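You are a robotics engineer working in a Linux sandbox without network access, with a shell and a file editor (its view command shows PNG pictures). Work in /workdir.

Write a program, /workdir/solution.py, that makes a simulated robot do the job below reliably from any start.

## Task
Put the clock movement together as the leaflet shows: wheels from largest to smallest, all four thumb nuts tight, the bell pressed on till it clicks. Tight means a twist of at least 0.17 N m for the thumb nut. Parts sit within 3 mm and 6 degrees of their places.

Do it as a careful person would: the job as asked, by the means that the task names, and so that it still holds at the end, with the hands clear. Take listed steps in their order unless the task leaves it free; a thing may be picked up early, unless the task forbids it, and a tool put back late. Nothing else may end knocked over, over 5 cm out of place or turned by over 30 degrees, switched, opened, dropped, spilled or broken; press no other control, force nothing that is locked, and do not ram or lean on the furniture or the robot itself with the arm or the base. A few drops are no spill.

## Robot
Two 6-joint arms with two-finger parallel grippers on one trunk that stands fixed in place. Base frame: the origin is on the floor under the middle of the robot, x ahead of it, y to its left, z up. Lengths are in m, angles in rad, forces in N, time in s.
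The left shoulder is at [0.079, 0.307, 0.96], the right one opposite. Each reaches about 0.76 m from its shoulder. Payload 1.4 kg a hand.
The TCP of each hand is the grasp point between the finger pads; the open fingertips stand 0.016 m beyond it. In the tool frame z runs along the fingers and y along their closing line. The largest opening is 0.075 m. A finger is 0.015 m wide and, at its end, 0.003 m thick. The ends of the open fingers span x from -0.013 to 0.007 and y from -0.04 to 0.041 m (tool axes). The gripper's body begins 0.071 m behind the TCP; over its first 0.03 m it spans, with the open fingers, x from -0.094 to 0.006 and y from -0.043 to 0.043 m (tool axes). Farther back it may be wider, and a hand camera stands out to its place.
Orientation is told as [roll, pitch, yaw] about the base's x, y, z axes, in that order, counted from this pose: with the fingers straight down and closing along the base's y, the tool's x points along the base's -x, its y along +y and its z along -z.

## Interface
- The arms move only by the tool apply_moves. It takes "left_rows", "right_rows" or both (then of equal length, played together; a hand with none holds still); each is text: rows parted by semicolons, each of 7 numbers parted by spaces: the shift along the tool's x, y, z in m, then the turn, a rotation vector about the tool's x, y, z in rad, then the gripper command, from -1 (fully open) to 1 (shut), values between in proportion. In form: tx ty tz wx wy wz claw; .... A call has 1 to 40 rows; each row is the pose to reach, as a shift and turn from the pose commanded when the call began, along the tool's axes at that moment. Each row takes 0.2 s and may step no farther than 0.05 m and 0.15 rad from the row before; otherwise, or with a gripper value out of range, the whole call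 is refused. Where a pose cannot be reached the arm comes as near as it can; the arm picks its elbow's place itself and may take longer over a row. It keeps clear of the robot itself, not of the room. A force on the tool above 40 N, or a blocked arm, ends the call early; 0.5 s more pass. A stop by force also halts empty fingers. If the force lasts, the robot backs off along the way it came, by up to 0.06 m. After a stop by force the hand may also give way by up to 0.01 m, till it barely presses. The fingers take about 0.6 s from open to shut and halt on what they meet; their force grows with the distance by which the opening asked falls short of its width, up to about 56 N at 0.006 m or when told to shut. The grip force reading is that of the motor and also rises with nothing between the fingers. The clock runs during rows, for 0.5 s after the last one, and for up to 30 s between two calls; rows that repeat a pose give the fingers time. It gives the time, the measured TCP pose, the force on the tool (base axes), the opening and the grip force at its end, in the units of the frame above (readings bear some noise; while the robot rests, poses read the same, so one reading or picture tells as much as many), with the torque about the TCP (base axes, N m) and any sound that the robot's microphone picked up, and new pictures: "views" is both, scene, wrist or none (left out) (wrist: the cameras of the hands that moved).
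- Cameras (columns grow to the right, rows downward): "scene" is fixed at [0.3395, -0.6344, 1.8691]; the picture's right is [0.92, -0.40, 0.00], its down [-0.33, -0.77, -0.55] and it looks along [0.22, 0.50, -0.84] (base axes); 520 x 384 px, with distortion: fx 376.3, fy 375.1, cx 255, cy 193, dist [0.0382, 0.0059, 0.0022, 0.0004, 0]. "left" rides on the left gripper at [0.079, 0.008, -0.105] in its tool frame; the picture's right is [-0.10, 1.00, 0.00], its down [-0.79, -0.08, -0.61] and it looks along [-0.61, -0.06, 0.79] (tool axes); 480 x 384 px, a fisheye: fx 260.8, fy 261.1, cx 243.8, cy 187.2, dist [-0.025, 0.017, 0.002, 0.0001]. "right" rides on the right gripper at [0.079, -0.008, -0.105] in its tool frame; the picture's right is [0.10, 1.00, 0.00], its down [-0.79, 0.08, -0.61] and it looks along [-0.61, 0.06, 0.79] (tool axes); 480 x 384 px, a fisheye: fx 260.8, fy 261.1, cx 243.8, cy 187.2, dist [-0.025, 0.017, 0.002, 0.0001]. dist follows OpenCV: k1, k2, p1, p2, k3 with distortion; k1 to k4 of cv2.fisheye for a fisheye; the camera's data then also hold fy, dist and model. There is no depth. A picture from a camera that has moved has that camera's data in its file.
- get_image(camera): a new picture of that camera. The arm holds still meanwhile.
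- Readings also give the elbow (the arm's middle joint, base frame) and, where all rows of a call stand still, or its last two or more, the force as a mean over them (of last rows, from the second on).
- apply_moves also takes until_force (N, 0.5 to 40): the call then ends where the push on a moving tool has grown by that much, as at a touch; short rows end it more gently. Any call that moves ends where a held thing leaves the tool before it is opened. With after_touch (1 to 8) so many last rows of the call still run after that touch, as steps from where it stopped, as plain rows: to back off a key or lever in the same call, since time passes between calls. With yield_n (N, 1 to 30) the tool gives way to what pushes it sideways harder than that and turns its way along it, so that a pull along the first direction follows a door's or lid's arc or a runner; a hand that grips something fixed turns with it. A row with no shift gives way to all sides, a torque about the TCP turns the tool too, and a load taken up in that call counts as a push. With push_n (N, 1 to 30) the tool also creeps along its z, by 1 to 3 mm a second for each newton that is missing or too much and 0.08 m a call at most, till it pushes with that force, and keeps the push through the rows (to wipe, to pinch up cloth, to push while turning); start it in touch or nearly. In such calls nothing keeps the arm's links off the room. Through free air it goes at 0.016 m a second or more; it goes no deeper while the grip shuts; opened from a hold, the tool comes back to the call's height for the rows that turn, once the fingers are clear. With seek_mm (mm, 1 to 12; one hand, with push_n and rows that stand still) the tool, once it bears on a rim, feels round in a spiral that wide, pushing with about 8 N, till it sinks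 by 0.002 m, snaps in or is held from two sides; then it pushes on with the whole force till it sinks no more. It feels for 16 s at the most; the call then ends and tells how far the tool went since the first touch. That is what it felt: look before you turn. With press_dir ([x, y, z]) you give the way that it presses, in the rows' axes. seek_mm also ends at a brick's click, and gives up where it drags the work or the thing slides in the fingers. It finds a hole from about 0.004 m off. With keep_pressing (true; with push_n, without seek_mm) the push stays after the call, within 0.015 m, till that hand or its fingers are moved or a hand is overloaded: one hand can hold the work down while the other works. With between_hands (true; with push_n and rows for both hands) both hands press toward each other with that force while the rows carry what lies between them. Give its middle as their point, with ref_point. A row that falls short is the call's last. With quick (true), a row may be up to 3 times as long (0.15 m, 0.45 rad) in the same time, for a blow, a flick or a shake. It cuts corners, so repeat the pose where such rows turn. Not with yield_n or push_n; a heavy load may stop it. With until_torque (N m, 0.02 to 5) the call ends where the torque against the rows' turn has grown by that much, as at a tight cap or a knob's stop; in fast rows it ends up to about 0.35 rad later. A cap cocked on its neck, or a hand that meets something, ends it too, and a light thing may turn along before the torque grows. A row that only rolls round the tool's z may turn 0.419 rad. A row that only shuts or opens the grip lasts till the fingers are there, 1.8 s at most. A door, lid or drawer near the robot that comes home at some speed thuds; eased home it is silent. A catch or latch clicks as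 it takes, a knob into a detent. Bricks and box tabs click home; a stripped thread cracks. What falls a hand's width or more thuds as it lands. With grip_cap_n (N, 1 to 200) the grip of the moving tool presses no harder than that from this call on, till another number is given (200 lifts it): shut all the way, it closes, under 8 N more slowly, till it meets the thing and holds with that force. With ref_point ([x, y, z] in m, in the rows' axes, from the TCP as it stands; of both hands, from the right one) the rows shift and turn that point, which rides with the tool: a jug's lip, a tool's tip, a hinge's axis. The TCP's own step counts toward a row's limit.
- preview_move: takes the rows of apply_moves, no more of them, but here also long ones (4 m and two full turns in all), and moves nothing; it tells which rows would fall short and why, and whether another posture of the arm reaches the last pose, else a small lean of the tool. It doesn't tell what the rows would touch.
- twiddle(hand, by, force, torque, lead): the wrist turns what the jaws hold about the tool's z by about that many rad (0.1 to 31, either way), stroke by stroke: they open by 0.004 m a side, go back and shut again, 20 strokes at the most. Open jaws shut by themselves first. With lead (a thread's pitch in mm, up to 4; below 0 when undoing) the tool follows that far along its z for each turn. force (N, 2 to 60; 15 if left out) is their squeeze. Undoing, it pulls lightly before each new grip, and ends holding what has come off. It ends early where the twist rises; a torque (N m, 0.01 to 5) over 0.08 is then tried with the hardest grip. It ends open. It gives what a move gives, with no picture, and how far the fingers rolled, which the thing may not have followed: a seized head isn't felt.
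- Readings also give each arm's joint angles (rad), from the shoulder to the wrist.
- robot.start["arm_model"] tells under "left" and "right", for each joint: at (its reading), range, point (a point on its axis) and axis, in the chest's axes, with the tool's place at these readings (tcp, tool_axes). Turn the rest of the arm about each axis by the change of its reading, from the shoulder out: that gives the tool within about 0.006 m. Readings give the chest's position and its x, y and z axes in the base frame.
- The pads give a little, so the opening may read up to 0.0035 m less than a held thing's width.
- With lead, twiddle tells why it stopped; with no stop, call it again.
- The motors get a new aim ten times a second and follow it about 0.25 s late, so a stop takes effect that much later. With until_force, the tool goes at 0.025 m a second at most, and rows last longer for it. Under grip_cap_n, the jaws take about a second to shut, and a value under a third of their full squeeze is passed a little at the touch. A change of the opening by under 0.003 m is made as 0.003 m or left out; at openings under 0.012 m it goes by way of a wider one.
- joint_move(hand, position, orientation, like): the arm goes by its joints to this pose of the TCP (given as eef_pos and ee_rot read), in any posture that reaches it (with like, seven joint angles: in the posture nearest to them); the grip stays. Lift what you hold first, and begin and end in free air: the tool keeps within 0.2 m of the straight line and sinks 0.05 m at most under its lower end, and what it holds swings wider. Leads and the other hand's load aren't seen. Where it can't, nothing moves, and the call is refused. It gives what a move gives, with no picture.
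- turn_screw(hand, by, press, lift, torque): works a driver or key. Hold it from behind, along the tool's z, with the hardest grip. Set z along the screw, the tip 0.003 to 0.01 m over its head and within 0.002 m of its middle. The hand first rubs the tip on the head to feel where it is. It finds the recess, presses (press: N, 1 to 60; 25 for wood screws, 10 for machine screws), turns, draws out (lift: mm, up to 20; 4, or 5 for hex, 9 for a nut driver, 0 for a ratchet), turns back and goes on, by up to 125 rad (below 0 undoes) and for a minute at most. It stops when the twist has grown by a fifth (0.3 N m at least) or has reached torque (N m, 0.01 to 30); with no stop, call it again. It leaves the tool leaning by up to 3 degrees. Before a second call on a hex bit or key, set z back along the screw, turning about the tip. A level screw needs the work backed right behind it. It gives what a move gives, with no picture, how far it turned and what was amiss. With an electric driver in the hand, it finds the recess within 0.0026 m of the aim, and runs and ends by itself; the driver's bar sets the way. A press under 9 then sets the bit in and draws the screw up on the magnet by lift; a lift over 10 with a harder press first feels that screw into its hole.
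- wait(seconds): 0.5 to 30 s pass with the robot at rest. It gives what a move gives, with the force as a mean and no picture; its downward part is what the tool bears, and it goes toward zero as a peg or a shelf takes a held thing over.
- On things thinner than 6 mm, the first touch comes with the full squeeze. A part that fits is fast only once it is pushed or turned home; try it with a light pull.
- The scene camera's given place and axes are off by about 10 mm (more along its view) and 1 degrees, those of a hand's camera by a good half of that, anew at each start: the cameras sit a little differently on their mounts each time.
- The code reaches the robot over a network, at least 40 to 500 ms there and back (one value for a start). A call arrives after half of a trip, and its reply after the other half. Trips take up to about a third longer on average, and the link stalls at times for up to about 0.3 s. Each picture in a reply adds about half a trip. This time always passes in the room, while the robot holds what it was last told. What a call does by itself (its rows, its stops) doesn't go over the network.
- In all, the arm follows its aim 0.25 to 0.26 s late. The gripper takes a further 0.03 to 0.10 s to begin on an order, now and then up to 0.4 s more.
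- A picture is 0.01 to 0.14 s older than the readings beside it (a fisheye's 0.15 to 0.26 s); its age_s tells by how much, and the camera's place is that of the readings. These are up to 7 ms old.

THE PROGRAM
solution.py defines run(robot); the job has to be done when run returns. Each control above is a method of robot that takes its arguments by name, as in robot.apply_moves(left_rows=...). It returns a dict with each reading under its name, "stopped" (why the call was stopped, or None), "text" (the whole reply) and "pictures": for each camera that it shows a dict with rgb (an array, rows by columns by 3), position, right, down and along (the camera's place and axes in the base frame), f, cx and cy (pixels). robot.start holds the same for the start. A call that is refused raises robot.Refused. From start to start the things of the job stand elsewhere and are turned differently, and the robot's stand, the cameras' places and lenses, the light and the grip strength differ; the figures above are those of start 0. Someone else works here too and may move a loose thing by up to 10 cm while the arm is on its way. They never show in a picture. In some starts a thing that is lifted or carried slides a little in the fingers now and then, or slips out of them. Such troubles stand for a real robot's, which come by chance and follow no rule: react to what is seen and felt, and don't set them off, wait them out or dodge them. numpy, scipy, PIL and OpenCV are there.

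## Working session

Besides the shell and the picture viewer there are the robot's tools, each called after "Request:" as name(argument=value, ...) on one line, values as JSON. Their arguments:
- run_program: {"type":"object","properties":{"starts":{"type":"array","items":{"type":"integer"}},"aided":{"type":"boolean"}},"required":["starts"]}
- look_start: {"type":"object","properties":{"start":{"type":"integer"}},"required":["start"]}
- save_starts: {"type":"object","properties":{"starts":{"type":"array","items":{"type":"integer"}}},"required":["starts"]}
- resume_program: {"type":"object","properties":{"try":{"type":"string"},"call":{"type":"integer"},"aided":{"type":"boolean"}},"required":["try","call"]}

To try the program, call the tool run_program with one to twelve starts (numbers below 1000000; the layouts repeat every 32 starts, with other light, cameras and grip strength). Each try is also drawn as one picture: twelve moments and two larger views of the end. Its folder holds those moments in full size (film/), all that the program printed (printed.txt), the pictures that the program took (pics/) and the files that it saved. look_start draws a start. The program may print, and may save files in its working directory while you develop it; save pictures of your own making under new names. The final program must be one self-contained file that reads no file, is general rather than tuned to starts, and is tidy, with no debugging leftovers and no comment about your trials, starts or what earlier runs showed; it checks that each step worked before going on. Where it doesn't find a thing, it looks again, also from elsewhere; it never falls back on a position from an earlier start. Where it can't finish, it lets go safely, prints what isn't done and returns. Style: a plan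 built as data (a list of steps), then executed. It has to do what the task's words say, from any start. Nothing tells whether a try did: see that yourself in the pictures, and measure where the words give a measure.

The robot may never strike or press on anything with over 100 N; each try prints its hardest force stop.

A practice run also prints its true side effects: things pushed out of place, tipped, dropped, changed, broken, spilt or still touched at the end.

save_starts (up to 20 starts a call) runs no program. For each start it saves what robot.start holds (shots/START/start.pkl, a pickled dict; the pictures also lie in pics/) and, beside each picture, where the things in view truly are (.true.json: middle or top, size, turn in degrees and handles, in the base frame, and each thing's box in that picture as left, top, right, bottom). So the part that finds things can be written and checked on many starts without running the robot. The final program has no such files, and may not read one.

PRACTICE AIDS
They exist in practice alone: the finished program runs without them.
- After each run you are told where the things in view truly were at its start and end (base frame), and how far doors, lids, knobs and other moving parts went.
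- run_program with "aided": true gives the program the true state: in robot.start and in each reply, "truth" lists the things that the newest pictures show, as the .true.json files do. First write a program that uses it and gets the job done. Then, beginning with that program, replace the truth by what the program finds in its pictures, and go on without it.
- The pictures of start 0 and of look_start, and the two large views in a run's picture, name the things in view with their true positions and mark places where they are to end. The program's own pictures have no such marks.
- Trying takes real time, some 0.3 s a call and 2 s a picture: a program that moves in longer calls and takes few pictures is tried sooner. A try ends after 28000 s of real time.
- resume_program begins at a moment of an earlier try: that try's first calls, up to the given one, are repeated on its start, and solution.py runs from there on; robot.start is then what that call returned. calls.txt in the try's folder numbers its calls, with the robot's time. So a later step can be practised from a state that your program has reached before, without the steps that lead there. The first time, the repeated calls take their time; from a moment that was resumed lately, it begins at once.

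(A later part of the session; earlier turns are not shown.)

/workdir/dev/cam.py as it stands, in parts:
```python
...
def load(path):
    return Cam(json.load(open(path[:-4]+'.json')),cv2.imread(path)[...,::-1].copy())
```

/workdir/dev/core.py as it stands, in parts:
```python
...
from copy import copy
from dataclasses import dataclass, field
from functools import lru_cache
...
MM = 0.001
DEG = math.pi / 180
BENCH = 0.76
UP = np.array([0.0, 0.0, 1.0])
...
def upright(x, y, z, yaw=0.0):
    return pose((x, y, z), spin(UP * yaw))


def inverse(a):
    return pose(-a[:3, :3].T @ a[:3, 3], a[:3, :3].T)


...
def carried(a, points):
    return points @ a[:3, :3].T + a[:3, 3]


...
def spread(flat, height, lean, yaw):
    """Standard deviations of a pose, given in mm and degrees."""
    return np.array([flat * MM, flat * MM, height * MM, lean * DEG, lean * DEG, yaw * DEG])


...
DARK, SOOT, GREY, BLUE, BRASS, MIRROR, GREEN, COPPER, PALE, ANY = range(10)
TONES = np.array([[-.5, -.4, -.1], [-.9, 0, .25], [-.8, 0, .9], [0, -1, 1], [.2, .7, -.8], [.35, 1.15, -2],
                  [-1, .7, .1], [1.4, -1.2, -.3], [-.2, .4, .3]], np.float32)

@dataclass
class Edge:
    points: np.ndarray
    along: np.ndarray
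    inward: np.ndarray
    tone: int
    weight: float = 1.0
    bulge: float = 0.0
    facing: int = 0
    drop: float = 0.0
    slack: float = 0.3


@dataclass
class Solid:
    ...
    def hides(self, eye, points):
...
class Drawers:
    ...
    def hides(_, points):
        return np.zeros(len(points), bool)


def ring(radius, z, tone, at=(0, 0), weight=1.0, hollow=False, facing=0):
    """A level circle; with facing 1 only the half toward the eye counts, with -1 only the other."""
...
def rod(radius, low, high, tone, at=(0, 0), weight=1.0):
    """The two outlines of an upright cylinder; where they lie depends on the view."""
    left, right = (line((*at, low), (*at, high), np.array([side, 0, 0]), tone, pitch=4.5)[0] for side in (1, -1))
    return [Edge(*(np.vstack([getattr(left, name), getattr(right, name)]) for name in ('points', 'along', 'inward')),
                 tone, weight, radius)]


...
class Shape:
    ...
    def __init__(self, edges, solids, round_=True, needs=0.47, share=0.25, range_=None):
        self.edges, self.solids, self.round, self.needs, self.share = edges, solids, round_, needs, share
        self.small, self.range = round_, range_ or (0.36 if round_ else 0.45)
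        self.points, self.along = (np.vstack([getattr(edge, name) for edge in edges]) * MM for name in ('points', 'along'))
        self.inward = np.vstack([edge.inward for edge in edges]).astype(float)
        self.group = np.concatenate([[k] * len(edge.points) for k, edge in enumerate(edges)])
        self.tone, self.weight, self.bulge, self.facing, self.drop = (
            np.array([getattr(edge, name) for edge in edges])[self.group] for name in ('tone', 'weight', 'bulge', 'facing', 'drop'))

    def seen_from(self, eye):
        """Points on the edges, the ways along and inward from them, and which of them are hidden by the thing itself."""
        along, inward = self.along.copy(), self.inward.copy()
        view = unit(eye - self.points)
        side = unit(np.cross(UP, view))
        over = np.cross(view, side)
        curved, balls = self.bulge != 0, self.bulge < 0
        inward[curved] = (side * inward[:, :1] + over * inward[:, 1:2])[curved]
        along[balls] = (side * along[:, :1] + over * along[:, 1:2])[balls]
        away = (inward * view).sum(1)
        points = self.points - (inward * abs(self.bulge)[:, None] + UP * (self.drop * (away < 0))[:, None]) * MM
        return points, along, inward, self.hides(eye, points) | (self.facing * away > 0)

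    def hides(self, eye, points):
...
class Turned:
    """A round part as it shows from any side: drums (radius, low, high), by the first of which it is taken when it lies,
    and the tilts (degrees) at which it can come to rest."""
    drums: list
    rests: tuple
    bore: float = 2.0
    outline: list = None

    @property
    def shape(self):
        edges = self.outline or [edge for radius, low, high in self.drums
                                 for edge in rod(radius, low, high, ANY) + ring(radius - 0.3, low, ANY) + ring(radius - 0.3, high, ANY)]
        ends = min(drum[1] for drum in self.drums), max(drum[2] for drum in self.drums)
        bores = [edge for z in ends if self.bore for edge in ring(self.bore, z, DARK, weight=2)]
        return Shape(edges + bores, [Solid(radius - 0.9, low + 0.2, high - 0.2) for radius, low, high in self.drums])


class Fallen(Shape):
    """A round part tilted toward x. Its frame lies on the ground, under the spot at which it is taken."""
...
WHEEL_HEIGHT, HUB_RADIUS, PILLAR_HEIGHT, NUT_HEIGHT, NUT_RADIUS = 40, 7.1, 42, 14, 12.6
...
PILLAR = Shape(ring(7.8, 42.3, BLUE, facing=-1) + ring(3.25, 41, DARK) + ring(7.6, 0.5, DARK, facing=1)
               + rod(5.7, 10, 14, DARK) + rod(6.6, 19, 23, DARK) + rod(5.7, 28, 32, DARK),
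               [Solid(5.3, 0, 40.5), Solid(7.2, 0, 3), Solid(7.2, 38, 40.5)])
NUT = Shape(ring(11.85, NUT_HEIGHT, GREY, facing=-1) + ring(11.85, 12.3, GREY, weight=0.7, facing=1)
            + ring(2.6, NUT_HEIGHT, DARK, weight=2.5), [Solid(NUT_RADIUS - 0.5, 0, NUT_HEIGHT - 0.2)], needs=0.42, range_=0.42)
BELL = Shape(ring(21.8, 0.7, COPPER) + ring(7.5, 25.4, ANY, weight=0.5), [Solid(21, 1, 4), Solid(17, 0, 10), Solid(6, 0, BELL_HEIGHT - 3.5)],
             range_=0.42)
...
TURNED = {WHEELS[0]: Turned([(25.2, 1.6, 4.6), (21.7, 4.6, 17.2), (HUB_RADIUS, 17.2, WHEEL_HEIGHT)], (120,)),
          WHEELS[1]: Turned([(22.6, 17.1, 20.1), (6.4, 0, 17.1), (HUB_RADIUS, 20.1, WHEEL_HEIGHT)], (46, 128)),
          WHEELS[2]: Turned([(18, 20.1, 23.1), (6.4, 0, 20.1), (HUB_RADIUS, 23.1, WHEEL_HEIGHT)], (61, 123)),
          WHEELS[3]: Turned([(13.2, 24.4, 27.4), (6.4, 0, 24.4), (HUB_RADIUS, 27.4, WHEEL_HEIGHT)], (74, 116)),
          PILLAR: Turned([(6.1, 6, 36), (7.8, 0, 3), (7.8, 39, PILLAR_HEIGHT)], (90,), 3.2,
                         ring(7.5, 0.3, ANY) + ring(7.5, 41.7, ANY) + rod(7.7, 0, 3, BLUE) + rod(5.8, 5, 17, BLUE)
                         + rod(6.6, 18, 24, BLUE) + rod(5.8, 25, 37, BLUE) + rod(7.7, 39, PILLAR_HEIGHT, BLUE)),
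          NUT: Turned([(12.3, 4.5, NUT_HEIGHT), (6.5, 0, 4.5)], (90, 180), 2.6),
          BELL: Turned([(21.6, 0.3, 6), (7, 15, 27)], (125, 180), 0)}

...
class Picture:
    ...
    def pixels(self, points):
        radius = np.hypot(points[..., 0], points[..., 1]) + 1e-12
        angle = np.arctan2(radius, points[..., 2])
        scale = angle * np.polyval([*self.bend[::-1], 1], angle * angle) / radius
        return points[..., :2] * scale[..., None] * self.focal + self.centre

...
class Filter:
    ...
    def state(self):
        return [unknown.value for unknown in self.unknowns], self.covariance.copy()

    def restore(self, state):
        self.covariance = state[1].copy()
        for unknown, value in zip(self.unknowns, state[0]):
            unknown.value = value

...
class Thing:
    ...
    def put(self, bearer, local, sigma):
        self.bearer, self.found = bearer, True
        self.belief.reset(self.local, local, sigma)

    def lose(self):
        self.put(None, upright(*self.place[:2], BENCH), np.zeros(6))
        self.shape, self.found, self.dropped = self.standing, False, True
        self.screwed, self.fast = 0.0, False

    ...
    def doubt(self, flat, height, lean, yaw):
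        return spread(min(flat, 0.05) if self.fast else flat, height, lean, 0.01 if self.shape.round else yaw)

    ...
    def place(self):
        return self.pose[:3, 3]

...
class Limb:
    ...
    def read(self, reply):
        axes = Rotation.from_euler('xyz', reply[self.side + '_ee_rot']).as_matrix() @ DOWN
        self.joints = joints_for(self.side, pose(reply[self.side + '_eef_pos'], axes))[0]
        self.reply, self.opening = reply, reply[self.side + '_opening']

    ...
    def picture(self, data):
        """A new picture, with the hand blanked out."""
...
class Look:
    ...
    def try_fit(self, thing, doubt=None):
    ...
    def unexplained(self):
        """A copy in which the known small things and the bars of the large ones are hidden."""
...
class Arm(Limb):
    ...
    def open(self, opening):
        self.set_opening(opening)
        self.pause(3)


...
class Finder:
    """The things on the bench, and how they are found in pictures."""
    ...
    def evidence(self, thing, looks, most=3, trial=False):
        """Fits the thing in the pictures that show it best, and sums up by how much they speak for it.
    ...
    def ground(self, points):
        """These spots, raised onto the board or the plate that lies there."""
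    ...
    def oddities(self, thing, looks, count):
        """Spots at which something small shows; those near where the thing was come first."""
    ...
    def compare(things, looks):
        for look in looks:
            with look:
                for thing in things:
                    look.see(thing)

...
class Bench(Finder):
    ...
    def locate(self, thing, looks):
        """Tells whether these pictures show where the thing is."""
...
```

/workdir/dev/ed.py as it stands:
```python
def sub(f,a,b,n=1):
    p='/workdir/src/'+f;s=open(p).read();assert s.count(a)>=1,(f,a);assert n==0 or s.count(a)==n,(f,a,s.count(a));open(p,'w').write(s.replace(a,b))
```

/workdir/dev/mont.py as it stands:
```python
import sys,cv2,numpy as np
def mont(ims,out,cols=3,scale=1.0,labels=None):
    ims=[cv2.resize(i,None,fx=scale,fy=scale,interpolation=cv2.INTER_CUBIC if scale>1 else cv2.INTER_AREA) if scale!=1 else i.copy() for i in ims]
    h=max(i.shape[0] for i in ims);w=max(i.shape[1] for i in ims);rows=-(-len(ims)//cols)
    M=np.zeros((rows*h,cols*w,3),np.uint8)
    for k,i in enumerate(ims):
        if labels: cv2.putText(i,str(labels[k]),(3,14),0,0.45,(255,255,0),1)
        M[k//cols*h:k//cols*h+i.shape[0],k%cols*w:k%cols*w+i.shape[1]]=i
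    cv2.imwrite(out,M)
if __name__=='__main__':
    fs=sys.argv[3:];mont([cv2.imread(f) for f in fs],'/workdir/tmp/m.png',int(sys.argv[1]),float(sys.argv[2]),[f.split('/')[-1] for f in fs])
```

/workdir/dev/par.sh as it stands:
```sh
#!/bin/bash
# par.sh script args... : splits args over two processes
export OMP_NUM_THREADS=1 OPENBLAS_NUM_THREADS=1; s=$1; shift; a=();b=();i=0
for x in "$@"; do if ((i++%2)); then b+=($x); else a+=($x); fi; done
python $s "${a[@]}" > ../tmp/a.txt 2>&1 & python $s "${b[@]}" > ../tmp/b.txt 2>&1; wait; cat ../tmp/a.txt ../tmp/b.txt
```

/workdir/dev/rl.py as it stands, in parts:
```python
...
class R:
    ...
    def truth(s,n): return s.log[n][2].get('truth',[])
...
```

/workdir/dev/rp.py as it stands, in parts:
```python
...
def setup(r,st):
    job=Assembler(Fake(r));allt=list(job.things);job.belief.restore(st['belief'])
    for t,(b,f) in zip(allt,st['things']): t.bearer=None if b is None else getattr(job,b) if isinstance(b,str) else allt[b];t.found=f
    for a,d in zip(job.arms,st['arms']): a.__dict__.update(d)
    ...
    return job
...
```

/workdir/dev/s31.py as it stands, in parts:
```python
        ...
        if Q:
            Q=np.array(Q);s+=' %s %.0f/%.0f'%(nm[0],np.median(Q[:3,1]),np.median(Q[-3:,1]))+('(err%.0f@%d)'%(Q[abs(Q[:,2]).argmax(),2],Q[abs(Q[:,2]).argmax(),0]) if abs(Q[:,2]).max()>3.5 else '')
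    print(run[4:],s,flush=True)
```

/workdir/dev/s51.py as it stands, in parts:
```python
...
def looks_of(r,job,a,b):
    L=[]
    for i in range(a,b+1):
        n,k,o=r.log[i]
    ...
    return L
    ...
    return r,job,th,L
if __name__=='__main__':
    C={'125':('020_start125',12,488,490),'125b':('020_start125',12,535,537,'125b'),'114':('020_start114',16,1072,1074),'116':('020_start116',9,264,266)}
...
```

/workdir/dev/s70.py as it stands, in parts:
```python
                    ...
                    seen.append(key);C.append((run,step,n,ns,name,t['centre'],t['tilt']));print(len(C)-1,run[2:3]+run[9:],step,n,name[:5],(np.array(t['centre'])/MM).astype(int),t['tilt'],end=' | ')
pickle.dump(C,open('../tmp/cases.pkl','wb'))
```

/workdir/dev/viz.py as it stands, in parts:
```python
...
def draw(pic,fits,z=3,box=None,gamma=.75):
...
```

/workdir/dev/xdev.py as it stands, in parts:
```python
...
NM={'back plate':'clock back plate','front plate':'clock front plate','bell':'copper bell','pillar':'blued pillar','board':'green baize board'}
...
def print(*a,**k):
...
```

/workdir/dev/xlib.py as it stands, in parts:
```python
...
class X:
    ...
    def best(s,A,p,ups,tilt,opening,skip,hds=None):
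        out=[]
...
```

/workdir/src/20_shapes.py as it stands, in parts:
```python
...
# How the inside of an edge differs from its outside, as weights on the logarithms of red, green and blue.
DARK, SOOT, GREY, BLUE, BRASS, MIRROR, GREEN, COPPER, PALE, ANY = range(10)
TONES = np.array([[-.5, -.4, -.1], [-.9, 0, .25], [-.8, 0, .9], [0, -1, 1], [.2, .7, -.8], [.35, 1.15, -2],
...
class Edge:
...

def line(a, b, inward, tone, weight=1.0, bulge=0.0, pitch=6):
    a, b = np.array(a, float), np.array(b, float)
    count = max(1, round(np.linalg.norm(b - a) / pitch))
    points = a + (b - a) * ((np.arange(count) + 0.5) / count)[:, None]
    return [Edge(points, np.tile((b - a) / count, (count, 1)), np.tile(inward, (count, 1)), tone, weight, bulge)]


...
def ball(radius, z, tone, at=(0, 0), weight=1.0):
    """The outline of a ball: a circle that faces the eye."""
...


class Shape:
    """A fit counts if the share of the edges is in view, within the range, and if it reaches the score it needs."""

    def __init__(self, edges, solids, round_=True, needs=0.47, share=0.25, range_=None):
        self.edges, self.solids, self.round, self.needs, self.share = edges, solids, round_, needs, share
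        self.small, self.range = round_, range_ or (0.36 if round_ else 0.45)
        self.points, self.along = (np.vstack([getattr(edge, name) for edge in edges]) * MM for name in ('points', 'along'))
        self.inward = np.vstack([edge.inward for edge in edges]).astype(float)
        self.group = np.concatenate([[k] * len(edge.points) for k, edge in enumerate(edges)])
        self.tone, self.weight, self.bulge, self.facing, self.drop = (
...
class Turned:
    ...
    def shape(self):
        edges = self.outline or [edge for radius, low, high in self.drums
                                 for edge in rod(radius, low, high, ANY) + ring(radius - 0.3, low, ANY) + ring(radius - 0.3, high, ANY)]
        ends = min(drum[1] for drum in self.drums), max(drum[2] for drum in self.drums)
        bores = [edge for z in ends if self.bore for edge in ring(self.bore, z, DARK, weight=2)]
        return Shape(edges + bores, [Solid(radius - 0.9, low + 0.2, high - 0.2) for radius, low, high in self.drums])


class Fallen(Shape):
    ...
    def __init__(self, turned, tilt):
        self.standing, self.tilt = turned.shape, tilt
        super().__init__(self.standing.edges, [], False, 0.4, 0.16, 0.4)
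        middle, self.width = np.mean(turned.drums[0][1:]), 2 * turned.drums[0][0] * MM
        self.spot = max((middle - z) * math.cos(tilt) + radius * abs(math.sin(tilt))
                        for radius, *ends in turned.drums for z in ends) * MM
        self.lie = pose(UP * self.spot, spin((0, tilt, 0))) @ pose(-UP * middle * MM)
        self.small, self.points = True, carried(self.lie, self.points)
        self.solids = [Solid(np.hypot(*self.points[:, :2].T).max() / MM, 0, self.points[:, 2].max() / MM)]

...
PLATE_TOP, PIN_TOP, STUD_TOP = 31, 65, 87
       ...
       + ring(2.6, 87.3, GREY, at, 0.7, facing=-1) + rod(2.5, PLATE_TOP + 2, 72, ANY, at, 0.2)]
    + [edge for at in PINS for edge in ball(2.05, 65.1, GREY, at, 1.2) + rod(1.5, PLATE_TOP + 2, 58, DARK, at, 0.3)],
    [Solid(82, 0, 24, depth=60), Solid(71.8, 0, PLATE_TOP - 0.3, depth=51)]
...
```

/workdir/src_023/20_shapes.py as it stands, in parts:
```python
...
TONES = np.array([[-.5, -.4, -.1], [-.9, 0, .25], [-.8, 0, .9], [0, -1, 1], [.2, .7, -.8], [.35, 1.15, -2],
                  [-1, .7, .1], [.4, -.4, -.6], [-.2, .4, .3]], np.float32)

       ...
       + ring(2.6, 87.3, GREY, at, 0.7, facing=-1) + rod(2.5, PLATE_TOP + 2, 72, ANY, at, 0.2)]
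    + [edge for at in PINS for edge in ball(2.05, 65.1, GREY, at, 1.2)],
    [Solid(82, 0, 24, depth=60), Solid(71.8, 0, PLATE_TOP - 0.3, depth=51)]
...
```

```bash
cd /workdir/dev; cat > s71.py <<'EOF'
"""replay the cases of tmp/cases.pkl through locate"""
from s51 import *
C=pickle.load(open('../tmp/cases.pkl','rb'))
def prep(c):
    run,step,n,ns,name,centre,tilt=C[c];r=R(run);st=[s for j,s in r.states if s['n']<=n][-1];job=setup(r,st)
    ms=[m for m in sorted(r.looks) if m<=n]
    if ms and ms[-1]>st['n']:
        l=r.looks[ms[-1]]
        if len(l['things'])==len(job.things):
            for t,(nm,p,known,_) in zip(job.things,l['things']):
                if t.bearer is None and np.linalg.norm(p[:3,3]-t.place)>.004 and p[2,3]<.775: t.put(None,p,t.doubt(2,.5,.3,1));t.found=known
        for m in ms[-30:]: getattr(job,r.looks[m]['side']).offsets.value=r.looks[m]['offsets']
    held=[r.looks[m] for m in ms if r.looks[m]['held'] is not None]
    same=[t for t in job.things if t.name==name]
    th=job.things[held[-1]['held']] if held and held[-1]['things'][held[-1]['held']][0]==name else min(same,key=lambda t:np.linalg.norm(t.place-centre))
    was=held[-1]['things'][held[-1]['held']][1][:3,3] if held and held[-1]['things'][held[-1]['held']][0]==name else np.array(centre)+[.03,.03,0]
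    th.put(None,upright(*was[:2],BENCH),spread(1,1,1,1));th.lose()
    return r,job,th,looks_of(r,job,ns[0],ns[-1]),np.array(centre),tilt
def case(c):
    r,job,th,L,centre,tilt=prep(c);t0=time.time();ev=Finder.evidence;E=[]
    def e2(s,t,looks,most=3,trial=False):
        v=ev(s,t,looks,most,trial)
        if t is th and not trial: E.append((v,np.linalg.norm((t.place-centre)[:2])/MM,getattr(t.shape,'tilt',0)/DEG))
        return v
    Finder.evidence=e2;ok=job.locate(th,L);Finder.evidence=ev
    right=lambda d,t:d<14 and (abs(t-tilt)<20 or th.standing is PILLAR and abs(180-t-tilt)<20)
    d,t=np.linalg.norm((th.place-centre)[:2])/MM,getattr(th.shape,'tilt',0)/DEG
    a=max([e[0] for e in E if right(*e[1:])],default=-1);b=max([e[0] for e in E if e[1]<25 and not right(*e[1:])],default=-1);f=max([e[0] for e in E if e[1]>=25],default=-1)
    print('%2d %s%3d %s %3.0f/%3.0f r%.2f n%.2f f%.2f %2.0fs'%(c,th.name[:3],tilt,'ok ' if ok and right(d,t) else 'BAD' if ok else '---',d,t,a,b,f,time.time()-t0),flush=True)
if __name__=='__main__':
    for c in map(int,sys.argv[1:]):
        try: case(c)
        except Exception as e: print(c,'ERR',repr(e)[:80])
EOF
timeout 570 ./par.sh s71.py 0 1 2 3 4 5 6 7 9 12 13 18 23 24 26 30 34 35 36 | sort -n
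```

```text
 0 bel125 BAD  17/125 r-1.00 n0.73 f-0.02 39s
 1 thu180 ok   11/180 r0.85 n0.45 f0.29  8s
 2 thu 90 BAD 122/ 90 r-1.00 n0.32 f0.53  9s
 3 thu180 BAD  18/180 r-1.00 n1.03 f0.49  9s
 4 pil 90 ok   11/ 90 r0.82 n-1.00 f0.21 24s
 5 pil 90 ok   10/ 90 r0.84 n-1.00 f0.09 24s
 6 pil 90 ok    9/ 90 r0.76 n-0.04 f0.18 27s
 7 bel125 BAD  18/125 r-1.00 n0.77 f0.14 28s
 9 mid 61 ok    8/ 61 r0.76 n0.59 f-0.05 74s
12 bel126 ---  43/  0 r0.00 n0.21 f0.11 32s
13 mid 62 --- 177/  0 r0.30 n0.13 f0.00 40s
18 sma 73 ok    6/ 74 r0.40 n0.35 f0.33 61s
23 sma 73 --- 242/  0 r0.08 n0.18 f0.00 42s
24 pil 90 ok    5/ 90 r0.98 n-1.00 f0.13 23s
26 bel125 ok   11/125 r0.94 n-0.04 f-0.08 29s
30 mid123 ok    7/123 r0.60 n0.32 f0.25 50s
34 pil107 ---  32/  0 r0.12 n-0.01 f0.00 22s
35 thu180 ok    8/180 r0.47 n0.26 f0.13  8s
36 thu 90 ---  11/  0 r0.05 n0.18 f0.03  7s
```

```bash
cd /workdir/dev; cat > s72.py <<'EOF'
from s71 import *
ims=[]
for c in map(int,sys.argv[1:]):
    r,job,th,L,centre,tilt=prep(c);job.compare([o for o in job.things if o is not job.chest],L)
    for lk in (L+L)[:3]:
        with lk:
            p=lk.picture.pixels(carried(inverse(lk.limb.camera),centre));x,y=np.clip(p,[40,40],[440,344]).astype(int)
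            ims.append(cv2.resize(lk.picture.rgb[y-40:y+40,x-40:x+40,::-1].astype(np.uint8),None,fx=3,fy=3,interpolation=cv2.INTER_CUBIC))
cv2.imwrite('../tmp/m.png',np.vstack([np.hstack(ims[i:i+6]) for i in range(0,len(ims),6)]))
EOF
python s72.py 2 36 34 12 23 13
```

```text
(no output)
```

View /workdir/tmp/m.png

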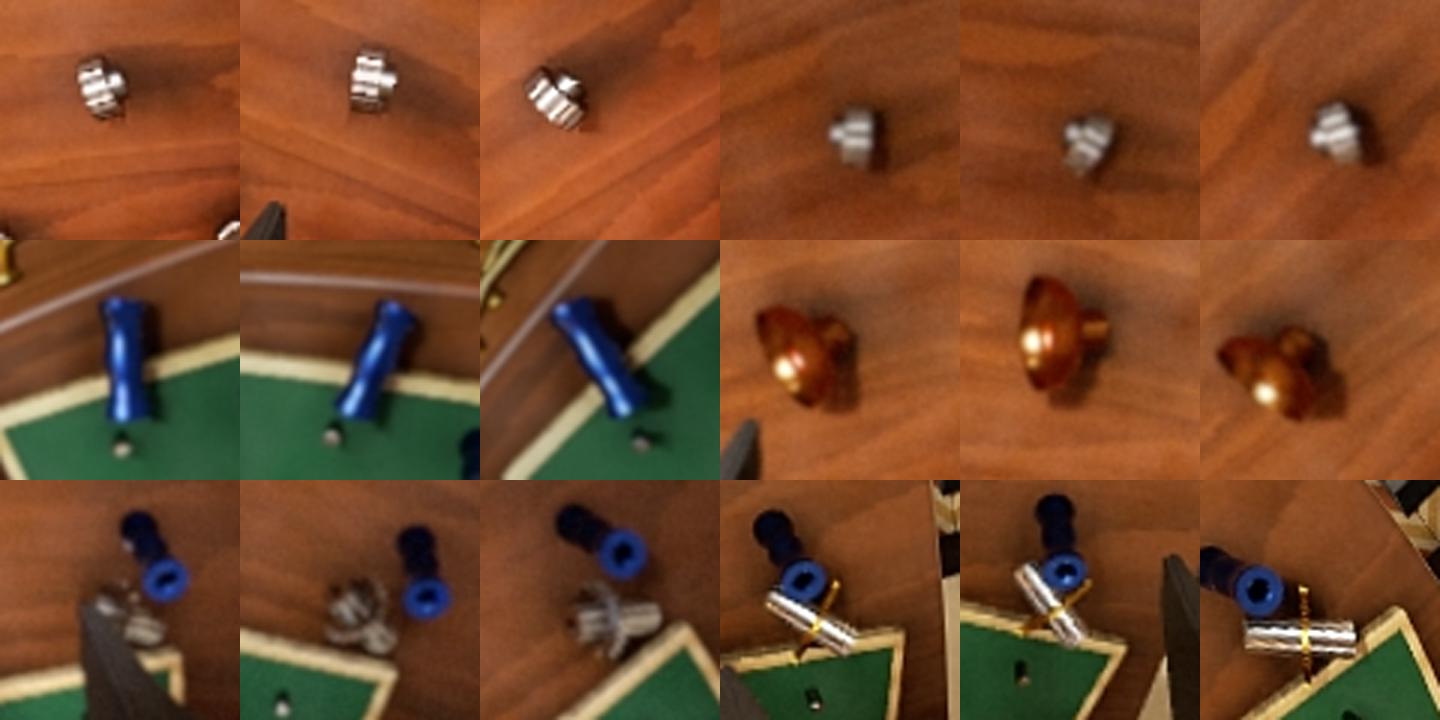

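```bash
cd /workdir/dev; cat > /tmp/e6.py <<'EOF'
import sys;sys.path.insert(0,'/workdir/dev')
from ed import sub
sub('10_math.py',"from dataclasses import dataclass, field","from dataclasses import dataclass, field, replace")
sub('20_shapes.py',"""    slack: float = 0.3

""","""    slack: float = 0.3
    outer: int = 0

""")
sub('20_shapes.py',"""class Edge:
""","""class Edge:
    \"\"\"With outer 1 it counts only where it stands against the background, with -1 only where it doesn't.\"\"\"
""")
sub('20_shapes.py',"""        self.tone, self.weight, self.bulge, self.facing, self.drop = (
            np.array([getattr(edge, name) for edge in edges])[self.group] for name in ('tone', 'weight', 'bulge', 'facing', 'drop'))
""","""        self.tone, self.weight, self.bulge, self.facing, self.drop, self.outer = (
            np.array([getattr(edge, name) for edge in edges])[self.group]
            for name in ('tone', 'weight', 'bulge', 'facing', 'drop', 'outer'))
""")
sub('20_shapes.py',"""        return points, along, inward, self.hides(eye, points) | (self.facing * away > 0)
""","""        hidden = self.hides(eye, points) | (self.facing * away > 0)
        if self.outer.any():
            hidden |= self.outer * (self.hides(2 * points - eye, points) - 0.5) > 0
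        return points, along, inward, hidden
""")
sub('20_shapes.py',"""    bore: float = 2.0
    outline: list = None

    @property
    def shape(self):
        edges = self.outline or [edge for radius, low, high in self.drums
                                 for edge in rod(radius, low, high, ANY) + ring(radius - 0.3, low, ANY) + ring(radius - 0.3, high, ANY)]
""","""    bore: float = 2.0
    tone: int = ANY

    @property
    def shape(self):
        edges = []
        for radius, low, high in self.drums:
            edges += rod(radius, low, high, self.tone)
            edges += [replace(edge, inward=edge.inward + UP * way)
                      for z, way in ((low, 1), (high, -1)) for edge in ring(radius - 0.3, z, self.tone)]
        if self.tone != ANY:
            edges = [replace(edge, outer=1) for edge in edges] + [replace(edge, outer=-1, tone=ANY, weight=INNER) for edge in edges]
""")
sub('20_shapes.py',"""          PILLAR: Turned([(6.1, 6, 36), (7.8, 0, 3), (7.8, 39, PILLAR_HEIGHT)], (90,), 3.2,
                         ring(7.5, 0.3, ANY) + ring(7.5, 41.7, ANY) + rod(7.7, 0, 3, BLUE) + rod(5.8, 5, 17, BLUE)
                         + rod(6.6, 18, 24, BLUE) + rod(5.8, 25, 37, BLUE) + rod(7.7, 39, PILLAR_HEIGHT, BLUE)),
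          NUT: Turned([(12.3, 4.5, NUT_HEIGHT), (6.5, 0, 4.5)], (90, 180), 2.6),
          BELL: Turned([(21.6, 0.3, 6), (7, 15, 27)], (125, 180), 0)}""","""          PILLAR: Turned([(6.1, 4, 38), (7.8, 0, 3), (7.8, 39, PILLAR_HEIGHT)], (90, 76), 3.2, BLUE),
          NUT: Turned([(12.3, 4.5, NUT_HEIGHT), (6.5, 0, 4.5)], (90, 180), 2.6, GREY),
          BELL: Turned([(21.6, 0.3, 6), (7, 15, 27)], (125, 180), 0, COPPER)}""")
sub('20_shapes.py',"@dataclass\nclass Turned:","INNER = 0.3\n\n\n@dataclass\nclass Turned:")
EOF
python /tmp/e6.py; ./build.sh
cat > s73.py <<'EOF'
"""best fits of each rest at the true place"""
from s71 import *
import core,os
exec(os.environ.get('X',''))
ims=[]
for c in map(int,sys.argv[1:]):
    r,job,th,L,centre,tilt=prep(c);job.compare([o for o in job.things if o is not job.chest],L)
    near=[(np.linalg.norm(t.place[:2]-centre[:2]),t.place[:2]-np.array(x['centre'][:2])) for t in job.things if t.known and t.bearer is None and t is not job.chest for x in r.truth(C[c][3][0]) if x['name']==NM.get(t.name,t.name) and 'centre' in x and np.linalg.norm(t.place[:2]-x['centre'][:2])<.025]
    at=centre[:2]+(min(near,key=lambda e:e[0])[1] if near else 0);T=TURNED[th.standing];s='%2d %s%3d'%(c,th.name[:3],tilt);sig=spread(5,2,4,9);best=(-9,)
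    for t in (0,*T.rests):
        th.shape=Fallen(T,t*DEG);B=[]
        for yaw in range(0,360,30 if math.sin(t*DEG)>.1 else 360):
            th.put(None,upright(*job.ground(np.array([*at,0])),yaw*DEG),sig);B.append((job.evidence(th,L,1,True),th.pose))
        st=job.belief.state();R_=[]
        for _,p in sorted(B,key=lambda b:-b[0])[:3]:
            th.put(None,p,sig);v=job.evidence(th,L);R_.append((v,[lk.fits[th] for lk in L if th in lk.fits],[lk for lk in L if th in lk.fits]));job.belief.restore(st)
        v,F,LL=max(R_,key=lambda x:x[0]);s+=' | %3d %5.2f %s'%(t,v,' '.join('%.0f/%.0f'%(f.score*100,f.shown*100) for f in F))
        if v>best[0]: best=(v,F,LL)
    print(s,flush=True)
    if best[1]: ims+=[cv2.resize(draw(lk.picture,[f],5,(56,56)),(200,200)) for f,lk in list(zip(best[1]*3,best[2]*3))[:2]]
if ims: cv2.imwrite('../tmp/m%d.png'%int(sys.argv[1]),np.hstack(ims))
EOF
./par.sh s73.py 1 2 3 36 35 34 4 24 0 12 26 7 | sort -n
```

```text
 0 bel125 |   0 -0.20 20/43 | 125  0.60 58/45 58/43 64/42 | 180 -0.18 32/36 38/36 32/38
 1 thu180 |   0  0.84 71/38 68/38 65/38 |  90  0.45 52/44 55/45 57/43 | 180  0.66 61/43 68/43 57/43
 2 thu 90 |   0 -0.14 36/38 36/38 34/38 |  90  0.14 45/41 48/41 40/39 | 180 -0.11 34/43 39/43 37/43
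 3 thu180 |   0  0.85 65/38 67/38 73/38 |  90  0.57 57/41 68/41 52/42 | 180  0.94 66/43 71/43 77/43
 4 pil 90 |   0 -0.24 35/46 28/45 33/35 |  90  0.12 45/43 52/44 40/45 |  76  0.33 53/45 48/43 52/43
 7 bel125 |   0  0.00 45/42 42/43 45/42 | 125  0.48 52/37 60/37 56/36 | 180 -0.11 36/34 33/35 41/37
12 bel126 |   0 -0.17 33/42 30/43 | 125  0.34 49/44 53/44 51/45 | 180 -0.22 44/45 35/34 24/35
24 pil 90 |   0 -0.26 26/44 28/45 |  90  0.12 40/42 52/43 40/46 |  76  0.30 50/44 51/45 49/42
26 bel125 |   0 -0.12 35/41 38/42 35/41 | 125  1.01 77/38 74/37 69/40 | 180 -0.21 76/38 35/36 25/35
34 pil107 |   0 -0.03 39/44 38/45 40/44 |  90 -0.07 44/41 37/42 36/40 |  76  0.00 46/43 40/44 43/43
35 thu180 |   0  0.68 64/38 61/37 63/38 |  90  0.22 52/41 53/41 37/41 | 180  0.63 61/43 62/44 60/43
36 thu 90 |   0 -0.16 36/38 28/38 |  90 -0.03 37/41 40/39 45/42 | 180 -0.13 36/43 38/43 33/43
```

```bash
cd /workdir/dev; python -c "
import cv2,numpy as np
a,b=cv2.imread('../tmp/m1.png'),cv2.imread('../tmp/m2.png');cv2.imwrite('../tmp/m.png',np.vstack([x[:,k*1200:k*1200+1200] for x in (a,b) for k in (0,1)]))"; cat viz.py | head -20
```

```text
import cv2,numpy as np
from mont import mont
def draw(pic,fits,z=3,box=None,gamma=.75):
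    a=pic.rgb[...,::-1];a=(255*(a/max(150,np.percentile(a,99.5))).clip(0,1)**gamma).astype(np.uint8)
    im=cv2.resize(a,None,fx=z,fy=z,interpolation=cv2.INTER_CUBIC);U=[]
    for f in fits:
        d=f.detail
        for uv,w,g in zip(d['pixels'],d['weight'],d['agrees']):
            if w>0:
                p=((uv+.5)*z-.5)*8;cv2.circle(im,(int(p[0]),int(p[1])),7 if z<3 else 9,(0,255,0) if g>.4 else (255,0,255),-1,cv2.LINE_AA,3);U.append(uv)
    if box is None: return im
    if len(box)==2:
        c=((np.min(U,0)+np.max(U,0))/2).astype(int) if U else np.array([240,100]);x=int(np.clip(c[0]-box[0]//2,0,480-box[0]));y=int(np.clip(c[1]-box[1]//2,0,384-box[1]));box=(x,y,x+box[0],y+box[1])
    return im[int(box[1]*z):int(box[3]*z),int(box[0]*z):int(box[2]*z)]
```

View /workdir/tmp/m.png

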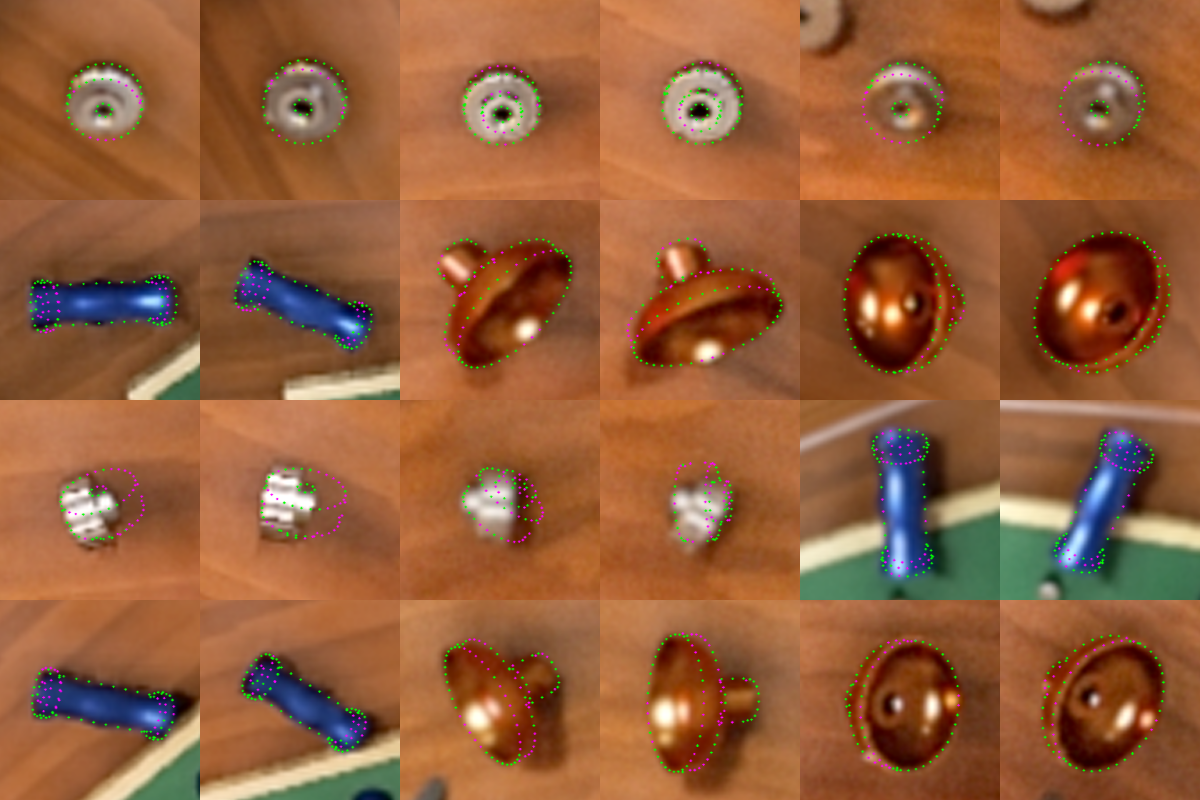

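```bash
cd /workdir/dev; cat > s74.py <<'EOF'
from s71 import *
import core,os
core.INNER=0.0
ims=[]
for c in (2,36):
  r,job,th,L,centre,tilt=prep(c);job.compare([o for o in job.things if o is not job.chest],L);U=[l.unexplained() for l in L]
  spots=job.oddities(th,U,10);at=min(spots,key=lambda s:np.linalg.norm((s-centre)[:2]));print(at/MM,centre/MM)
  for T in (Turned([(12.3,4.5,14),(6.5,0,4.5)],(90,),0,GREY),Turned([(11.3,4.8,13.7),(5.5,0,4.5)],(90,),0,GREY)):
    th.shape=Fallen(T,90*DEG)
    for lk in L:
        B=[]
        for yaw in range(0,360,15):
            th.put(None,upright(*at,yaw*DEG),spread(5,1,3,9))
            with lk: f=lk.try_fit(th)
            B.append((f.score,yaw,f))
        B.sort(key=lambda b:-b[0]);print([(round(b[0],2),b[1]) for b in B[:4]]);ims.append(cv2.resize(draw(lk.picture,[B[0][2]],6,(40,40)),(200,200)))
cv2.imwrite('../tmp/m.png',np.vstack([np.hstack(ims[:6]),np.hstack(ims[6:])]))
EOF
python s74.py
```

```text
[ 396.5 -364.8  760. ] [ 393. -357.  772.]
[(np.float64(0.41), 135), (np.float64(0.39), 150), (np.float64(0.38), 45), (np.float64(0.37), 330)]
[(np.float64(0.42), 300), (np.float64(0.35), 165), (np.float64(0.34), 270), (np.float64(0.34), 135)]
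[(np.float64(0.32), 300), (np.float64(0.32), 105), (np.float64(0.32), 255), (np.float64(0.31), 195)]
[(np.float64(0.4), 150), (np.float64(0.38), 105), (np.float64(0.38), 255), (np.float64(0.37), 120)]
[(np.float64(0.42), 150), (np.float64(0.41), 135), (np.float64(0.4), 330), (np.float64(0.39), 255)]
[(np.float64(0.36), 150), (np.float64(0.36), 30), (np.float64(0.33), 15), (np.float64(0.31), 315)]
[ 426.4 -472.1  760. ] [ 419. -471.  772.]
[(np.float64(0.46), 225), (np.float64(0.46), 60), (np.float64(0.44), 255), (np.float64(0.43), 15)]
[(np.float64(0.51), 270), (np.float64(0.48), 60), (np.float64(0.48), 75), (np.float64(0.47), 45)]
[(np.float64(0.43), 135), (np.float64(0.43), 120), (np.float64(0.41), 315), (np.float64(0.4), 330)]
[(np.float64(0.64), 45), (np.float64(0.63), 60), (np.float64(0.62), 30), (np.float64(0.59), 75)]
[(np.float64(0.62), 45), (np.float64(0.61), 30), (np.float64(0.59), 60), (np.float64(0.58), 240)]
[(np.float64(0.6), 75), (np.float64(0.6), 60), (np.float64(0.59), 45), (np.float64(0.56), 30)]
```

View /workdir/tmp/m.png

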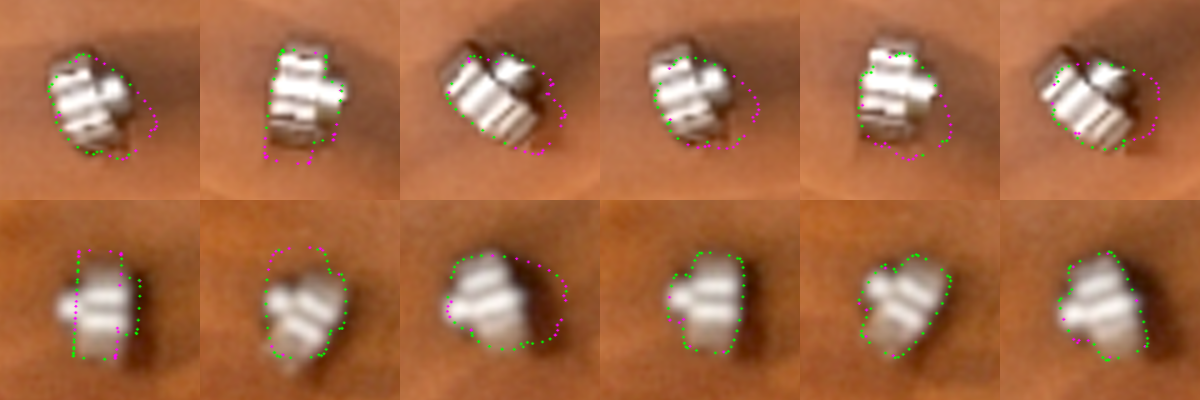

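```bash
cd /workdir/dev; cat > s74.py <<'EOF'
from s71 import *
import core,os
core.INNER=0.0
ims=[]
for c in (2,36):
  r,job,th,L,centre,tilt=prep(c);job.compare([o for o in job.things if o is not job.chest],L);U=[l.unexplained() for l in L]
  spots=job.oddities(th,U,10);at=min(spots,key=lambda s:np.linalg.norm((s-centre)[:2]))
  for tone,T in (((-.5,0,.9),Turned([(11.3,4.8,13.7),(5.5,0,4.5)],(90,),0,PALE)),((-.4,0,.6),Turned([(10.6,5,13.5),(5,0,4.5)],(90,),0,PALE)),((-.3,-.5,.9),Turned([(11.3,4.8,13.7),(5.5,0,4.5)],(90,),0,PALE))):
    core.TONES[PALE]=tone;th.shape=Fallen(T,90*DEG);s=''
    for j,lk in enumerate(L):
        B=[]
        for yaw in range(0,360,15):
            th.put(None,upright(*at,yaw*DEG),spread(5,1,3,9))
            with lk: f=lk.try_fit(th)
            B.append((f.score,yaw,f))
        B.sort(key=lambda b:-b[0]);s+=' '.join('%.0f@%d'%(b[0]*100,b[1]) for b in B[:4])+' | '
        if j!=1: ims.append(cv2.resize(draw(lk.picture,[B[0][2]],6,(40,40)),(200,200)))
    print(s)
cv2.imwrite('../tmp/m.png',np.vstack([np.hstack(ims[:6]),np.hstack(ims[6:])]))
EOF
python s74.py
```

```text
42@120 42@255 41@270 40@285 | 41@150 40@15 39@270 38@135 | 37@210 36@30 35@195 31@270 | 
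39@300 36@255 35@150 35@210 | 42@135 36@300 35@330 33@0 | 45@105 45@285 36@300 31@75 | 
36@150 34@120 34@60 34@45 | 38@150 38@135 37@330 37@15 | 35@15 34@30 31@225 29@315 | 
59@45 58@30 56@60 53@90 | 60@45 60@30 58@60 57@75 | 63@45 62@75 60@60 55@90 | 
65@60 64@45 55@75 52@90 | 57@45 57@75 57@60 55@30 | 60@75 60@60 58@90 53@45 | 
63@45 62@60 60@30 54@75 | 59@45 59@60 57@30 55@225 | 60@60 58@75 56@45 56@30 | 
```

View /workdir/tmp/m.png

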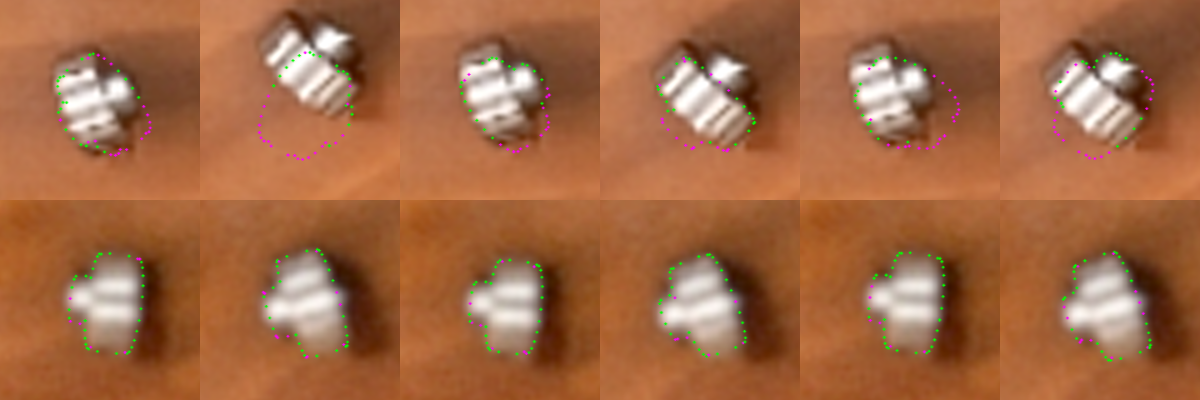

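```bash
cd /workdir/dev; cat > /tmp/e7.py <<'EOF'
import sys,re;sys.path.insert(0,'/workdir/dev')
from ed import sub
import shutil
shutil.copy('/workdir/src_023/20_shapes.py','/workdir/src/20_shapes.py')
sub('10_math.py',"from dataclasses import dataclass, field, replace","from dataclasses import dataclass, field")
sub('20_shapes.py',"for edge in ball(2.05, 65.1, GREY, at, 1.2)],","for edge in ball(2.05, 65.1, GREY, at, 1.2) + rod(1.5, PLATE_TOP + 2, 58, DARK, at, 0.3)],")
sub('20_shapes.py',"[-1, .7, .1], [.4, -.4, -.6], [-.2, .4, .3]]","[-1, .7, .1], [1.4, -1.2, -.3], [-.2, .4, .3], [-.5, 0, .9]]")
sub('20_shapes.py',"COPPER, PALE, ANY = range(10)","COPPER, PALE, STEEL, ANY = range(11)")
sub('20_shapes.py',"""def line(a, b,""","""def arch(radius, z, way):
    \"\"\"The part of a circle that is uppermost on a lying drum. It bounds the bright band there, which goes on this way along z.\"\"\"
    edge = ring(radius, z, STEEL)[0]
    upper = edge.points[:, 0] < -0.4 * radius
    return [Edge(edge.points[upper], edge.along[upper], np.tile(UP * way, (upper.sum(), 1)), STEEL)]


def line(a, b,""")
sub('20_shapes.py',"""    and the tilts (degrees) at which it can come to rest.\"\"\"""","""    the tilts (degrees) at which it can come to rest, and its outline when it lies, if that is not just the drums'.\"\"\"""")
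sub('20_shapes.py',"""    @property
    def shape(self):
        edges = self.outline or [edge for radius, low, high in self.drums
                                 for edge in rod(radius, low, high, ANY) + ring(radius - 0.3, low, ANY) + ring(radius - 0.3, high, ANY)]
""","""    def shape(self, tilt):
        edges = [edge for radius, low, high in self.drums
                 for edge in rod(radius, low, high, ANY) + ring(radius - 0.3, low, ANY) + ring(radius - 0.3, high, ANY)]
        edges = self.outline if self.outline and math.sin(tilt) > 0.1 else edges
""")
sub('20_shapes.py',"turned.shape, tilt","turned.shape(tilt), tilt")
sub('20_shapes.py',"PILLAR_HEIGHT)], (90,), 3.2,","PILLAR_HEIGHT)], (90, 76), 3.2,")
sub('20_shapes.py',"(6.5, 0, 4.5)], (90, 180), 2.6),","""(6.5, 0, 4.5)], (90, 180), 2.6,
                      arch(12.3, 4.9, 1) + arch(12.3, 13.7, -1) + arch(6.5, 0.2, 1)
                      + rod(11.3, 4.5, NUT_HEIGHT, STEEL, weight=1.5) + rod(5.3, 0, 4.5, STEEL, weight=2)),""")
EOF
python /tmp/e7.py; ./build.sh; sed -i 's/for tone,T in .*/for T in (TURNED[NUT],):/; s/core.TONES\[PALE\]=tone;//; s/if j!=1: ims/ims/; s/np.vstack(\[np.hstack(ims\[:6\]),np.hstack(ims\[6:\])\])/np.hstack(ims)/' s74.py; python s74.py
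```

```text
42@165 42@150 39@135 39@180 | 35@345 33@330 32@15 32@0 | 39@300 35@315 34@285 33@45 | 
36@285 35@165 34@150 32@330 | 42@300 40@135 39@270 39@315 | 36@270 35@315 34@300 34@330 | 
```

View /workdir/tmp/m.png

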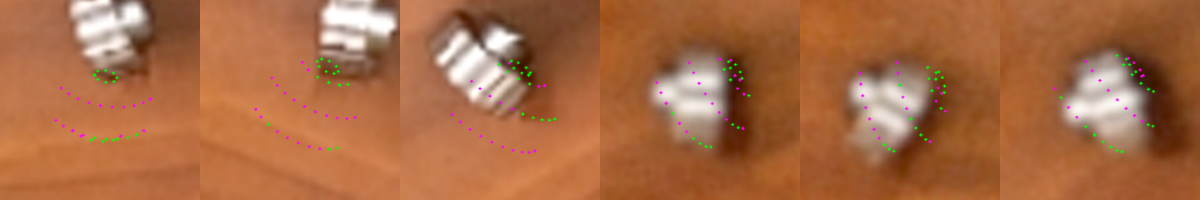

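```bash
cd /workdir/dev; cat > /tmp/e8.py <<'EOF'
import sys,re;sys.path.insert(0,'/workdir/dev')
from ed import sub
sub('20_shapes.py',"""        edges = self.outline if self.outline and math.sin(tilt) > 0.1 else edges
""","")
sub('20_shapes.py',"""        bores = [edge for z in ends if self.bore for edge in ring(self.bore, z, DARK, weight=2)]
        return Shape(edges + bores, [""","""        edges += [edge for z in ends if self.bore for edge in ring(self.bore, z, DARK, weight=2)]
        return Shape(self.outline if self.outline and math.sin(tilt) > 0.1 else edges,
                     [""")
sub('20_shapes.py',"rod(11.3, 4.5, NUT_HEIGHT, STEEL, weight=1.5) + rod(5.3, 0, 4.5, STEEL, weight=2)","rod(11.5, 4.5, NUT_HEIGHT, STEEL, weight=2) + rod(5.7, 0, 4, STEEL, weight=2)")
sub('20_shapes.py',"""ring(7.5, 0.3, ANY) + ring(7.5, 41.7, ANY) + rod(7.7, 0, 3, BLUE)""","""ring(3.2, 0, DARK, weight=2) + ring(3.2, PILLAR_HEIGHT, DARK, weight=2)
                         + ring(7.5, 0.3, ANY) + ring(7.5, 41.7, ANY) + rod(7.7, 0, 3, BLUE)""")
EOF
python /tmp/e8.py; ./build.sh; python s74.py
```

```text
38@270 38@255 36@300 36@105 | 32@285 31@255 31@270 29@105 | 39@300 38@285 38@105 37@120 | 
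45@75 44@60 41@225 41@240 | 50@60 49@45 49@75 47@90 | 48@60 47@75 42@120 42@45 | 
```

View /workdir/tmp/m.png

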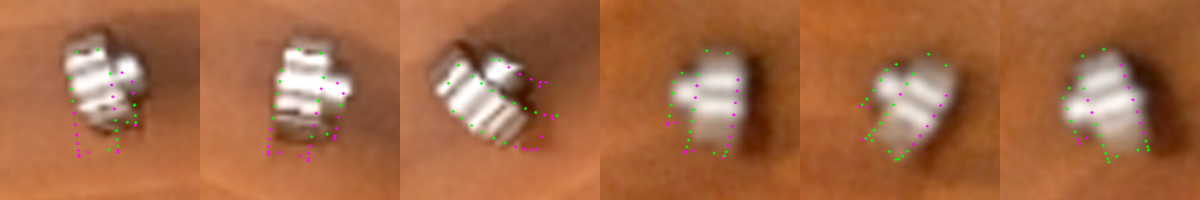

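```bash
cd /workdir/dev; cat > /tmp/e9.py <<'EOF'
import sys,re;sys.path.insert(0,'/workdir/dev')
from ed import sub
p='/workdir/src/20_shapes.py';s=open(p).read()
a=s.index('def arch(');b=s.index('def line(');s=s[:a]+s[b:]
s=s.replace("class Shape:\n",'''def band(radius, low, high, ends):
    """The bright top of a lying steel drum, whose sides and faces mirror the bench. Some of its ends count."""
    count = round(radius * 0.7)
    angles = np.linspace(-0.85, 0.85, count)
    out = np.c_[-np.cos(angles), np.sin(angles), np.zeros(count)]
    edges = [Edge(out * radius + UP * z, np.cross(UP, out) * 1.7 * radius / count, np.tile(UP * way, (count, 1)), STEEL, slack=0.5)
             for z, way in ((low, 1), (high, -1))[:ends]]
    for side in (1, -1):
        corner = radius * np.array([-0.6, 0.8 * side, 0])
        edges += line(corner + UP * low, corner + UP * high, np.array([-0.8, -0.6 * side, 0]), STEEL, pitch=2.3)
        edges[-1].slack = 1.2
    return edges


class Shape:
''',1)
a=s.index("arch(12.3, 4.9, 1)");b=s.index("          BELL: Turned")
s=s[:a].rstrip()+" band(12.3, 4.7, 13.8, 2) + band(6.5, 0.2, 4, 1)),\n"+s[b:]
open(p,'w').write(s)
EOF
python /tmp/e9.py; ./build.sh; python s74.py
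```

```text
47@105 42@120 39@300 38@270 | 36@120 35@285 32@105 30@300 | 46@105 43@120 39@0 36@315 | 
68@75 64@60 61@315 60@345 | 66@60 66@90 65@75 64@45 | 58@45 58@150 57@75 56@60 | 
```

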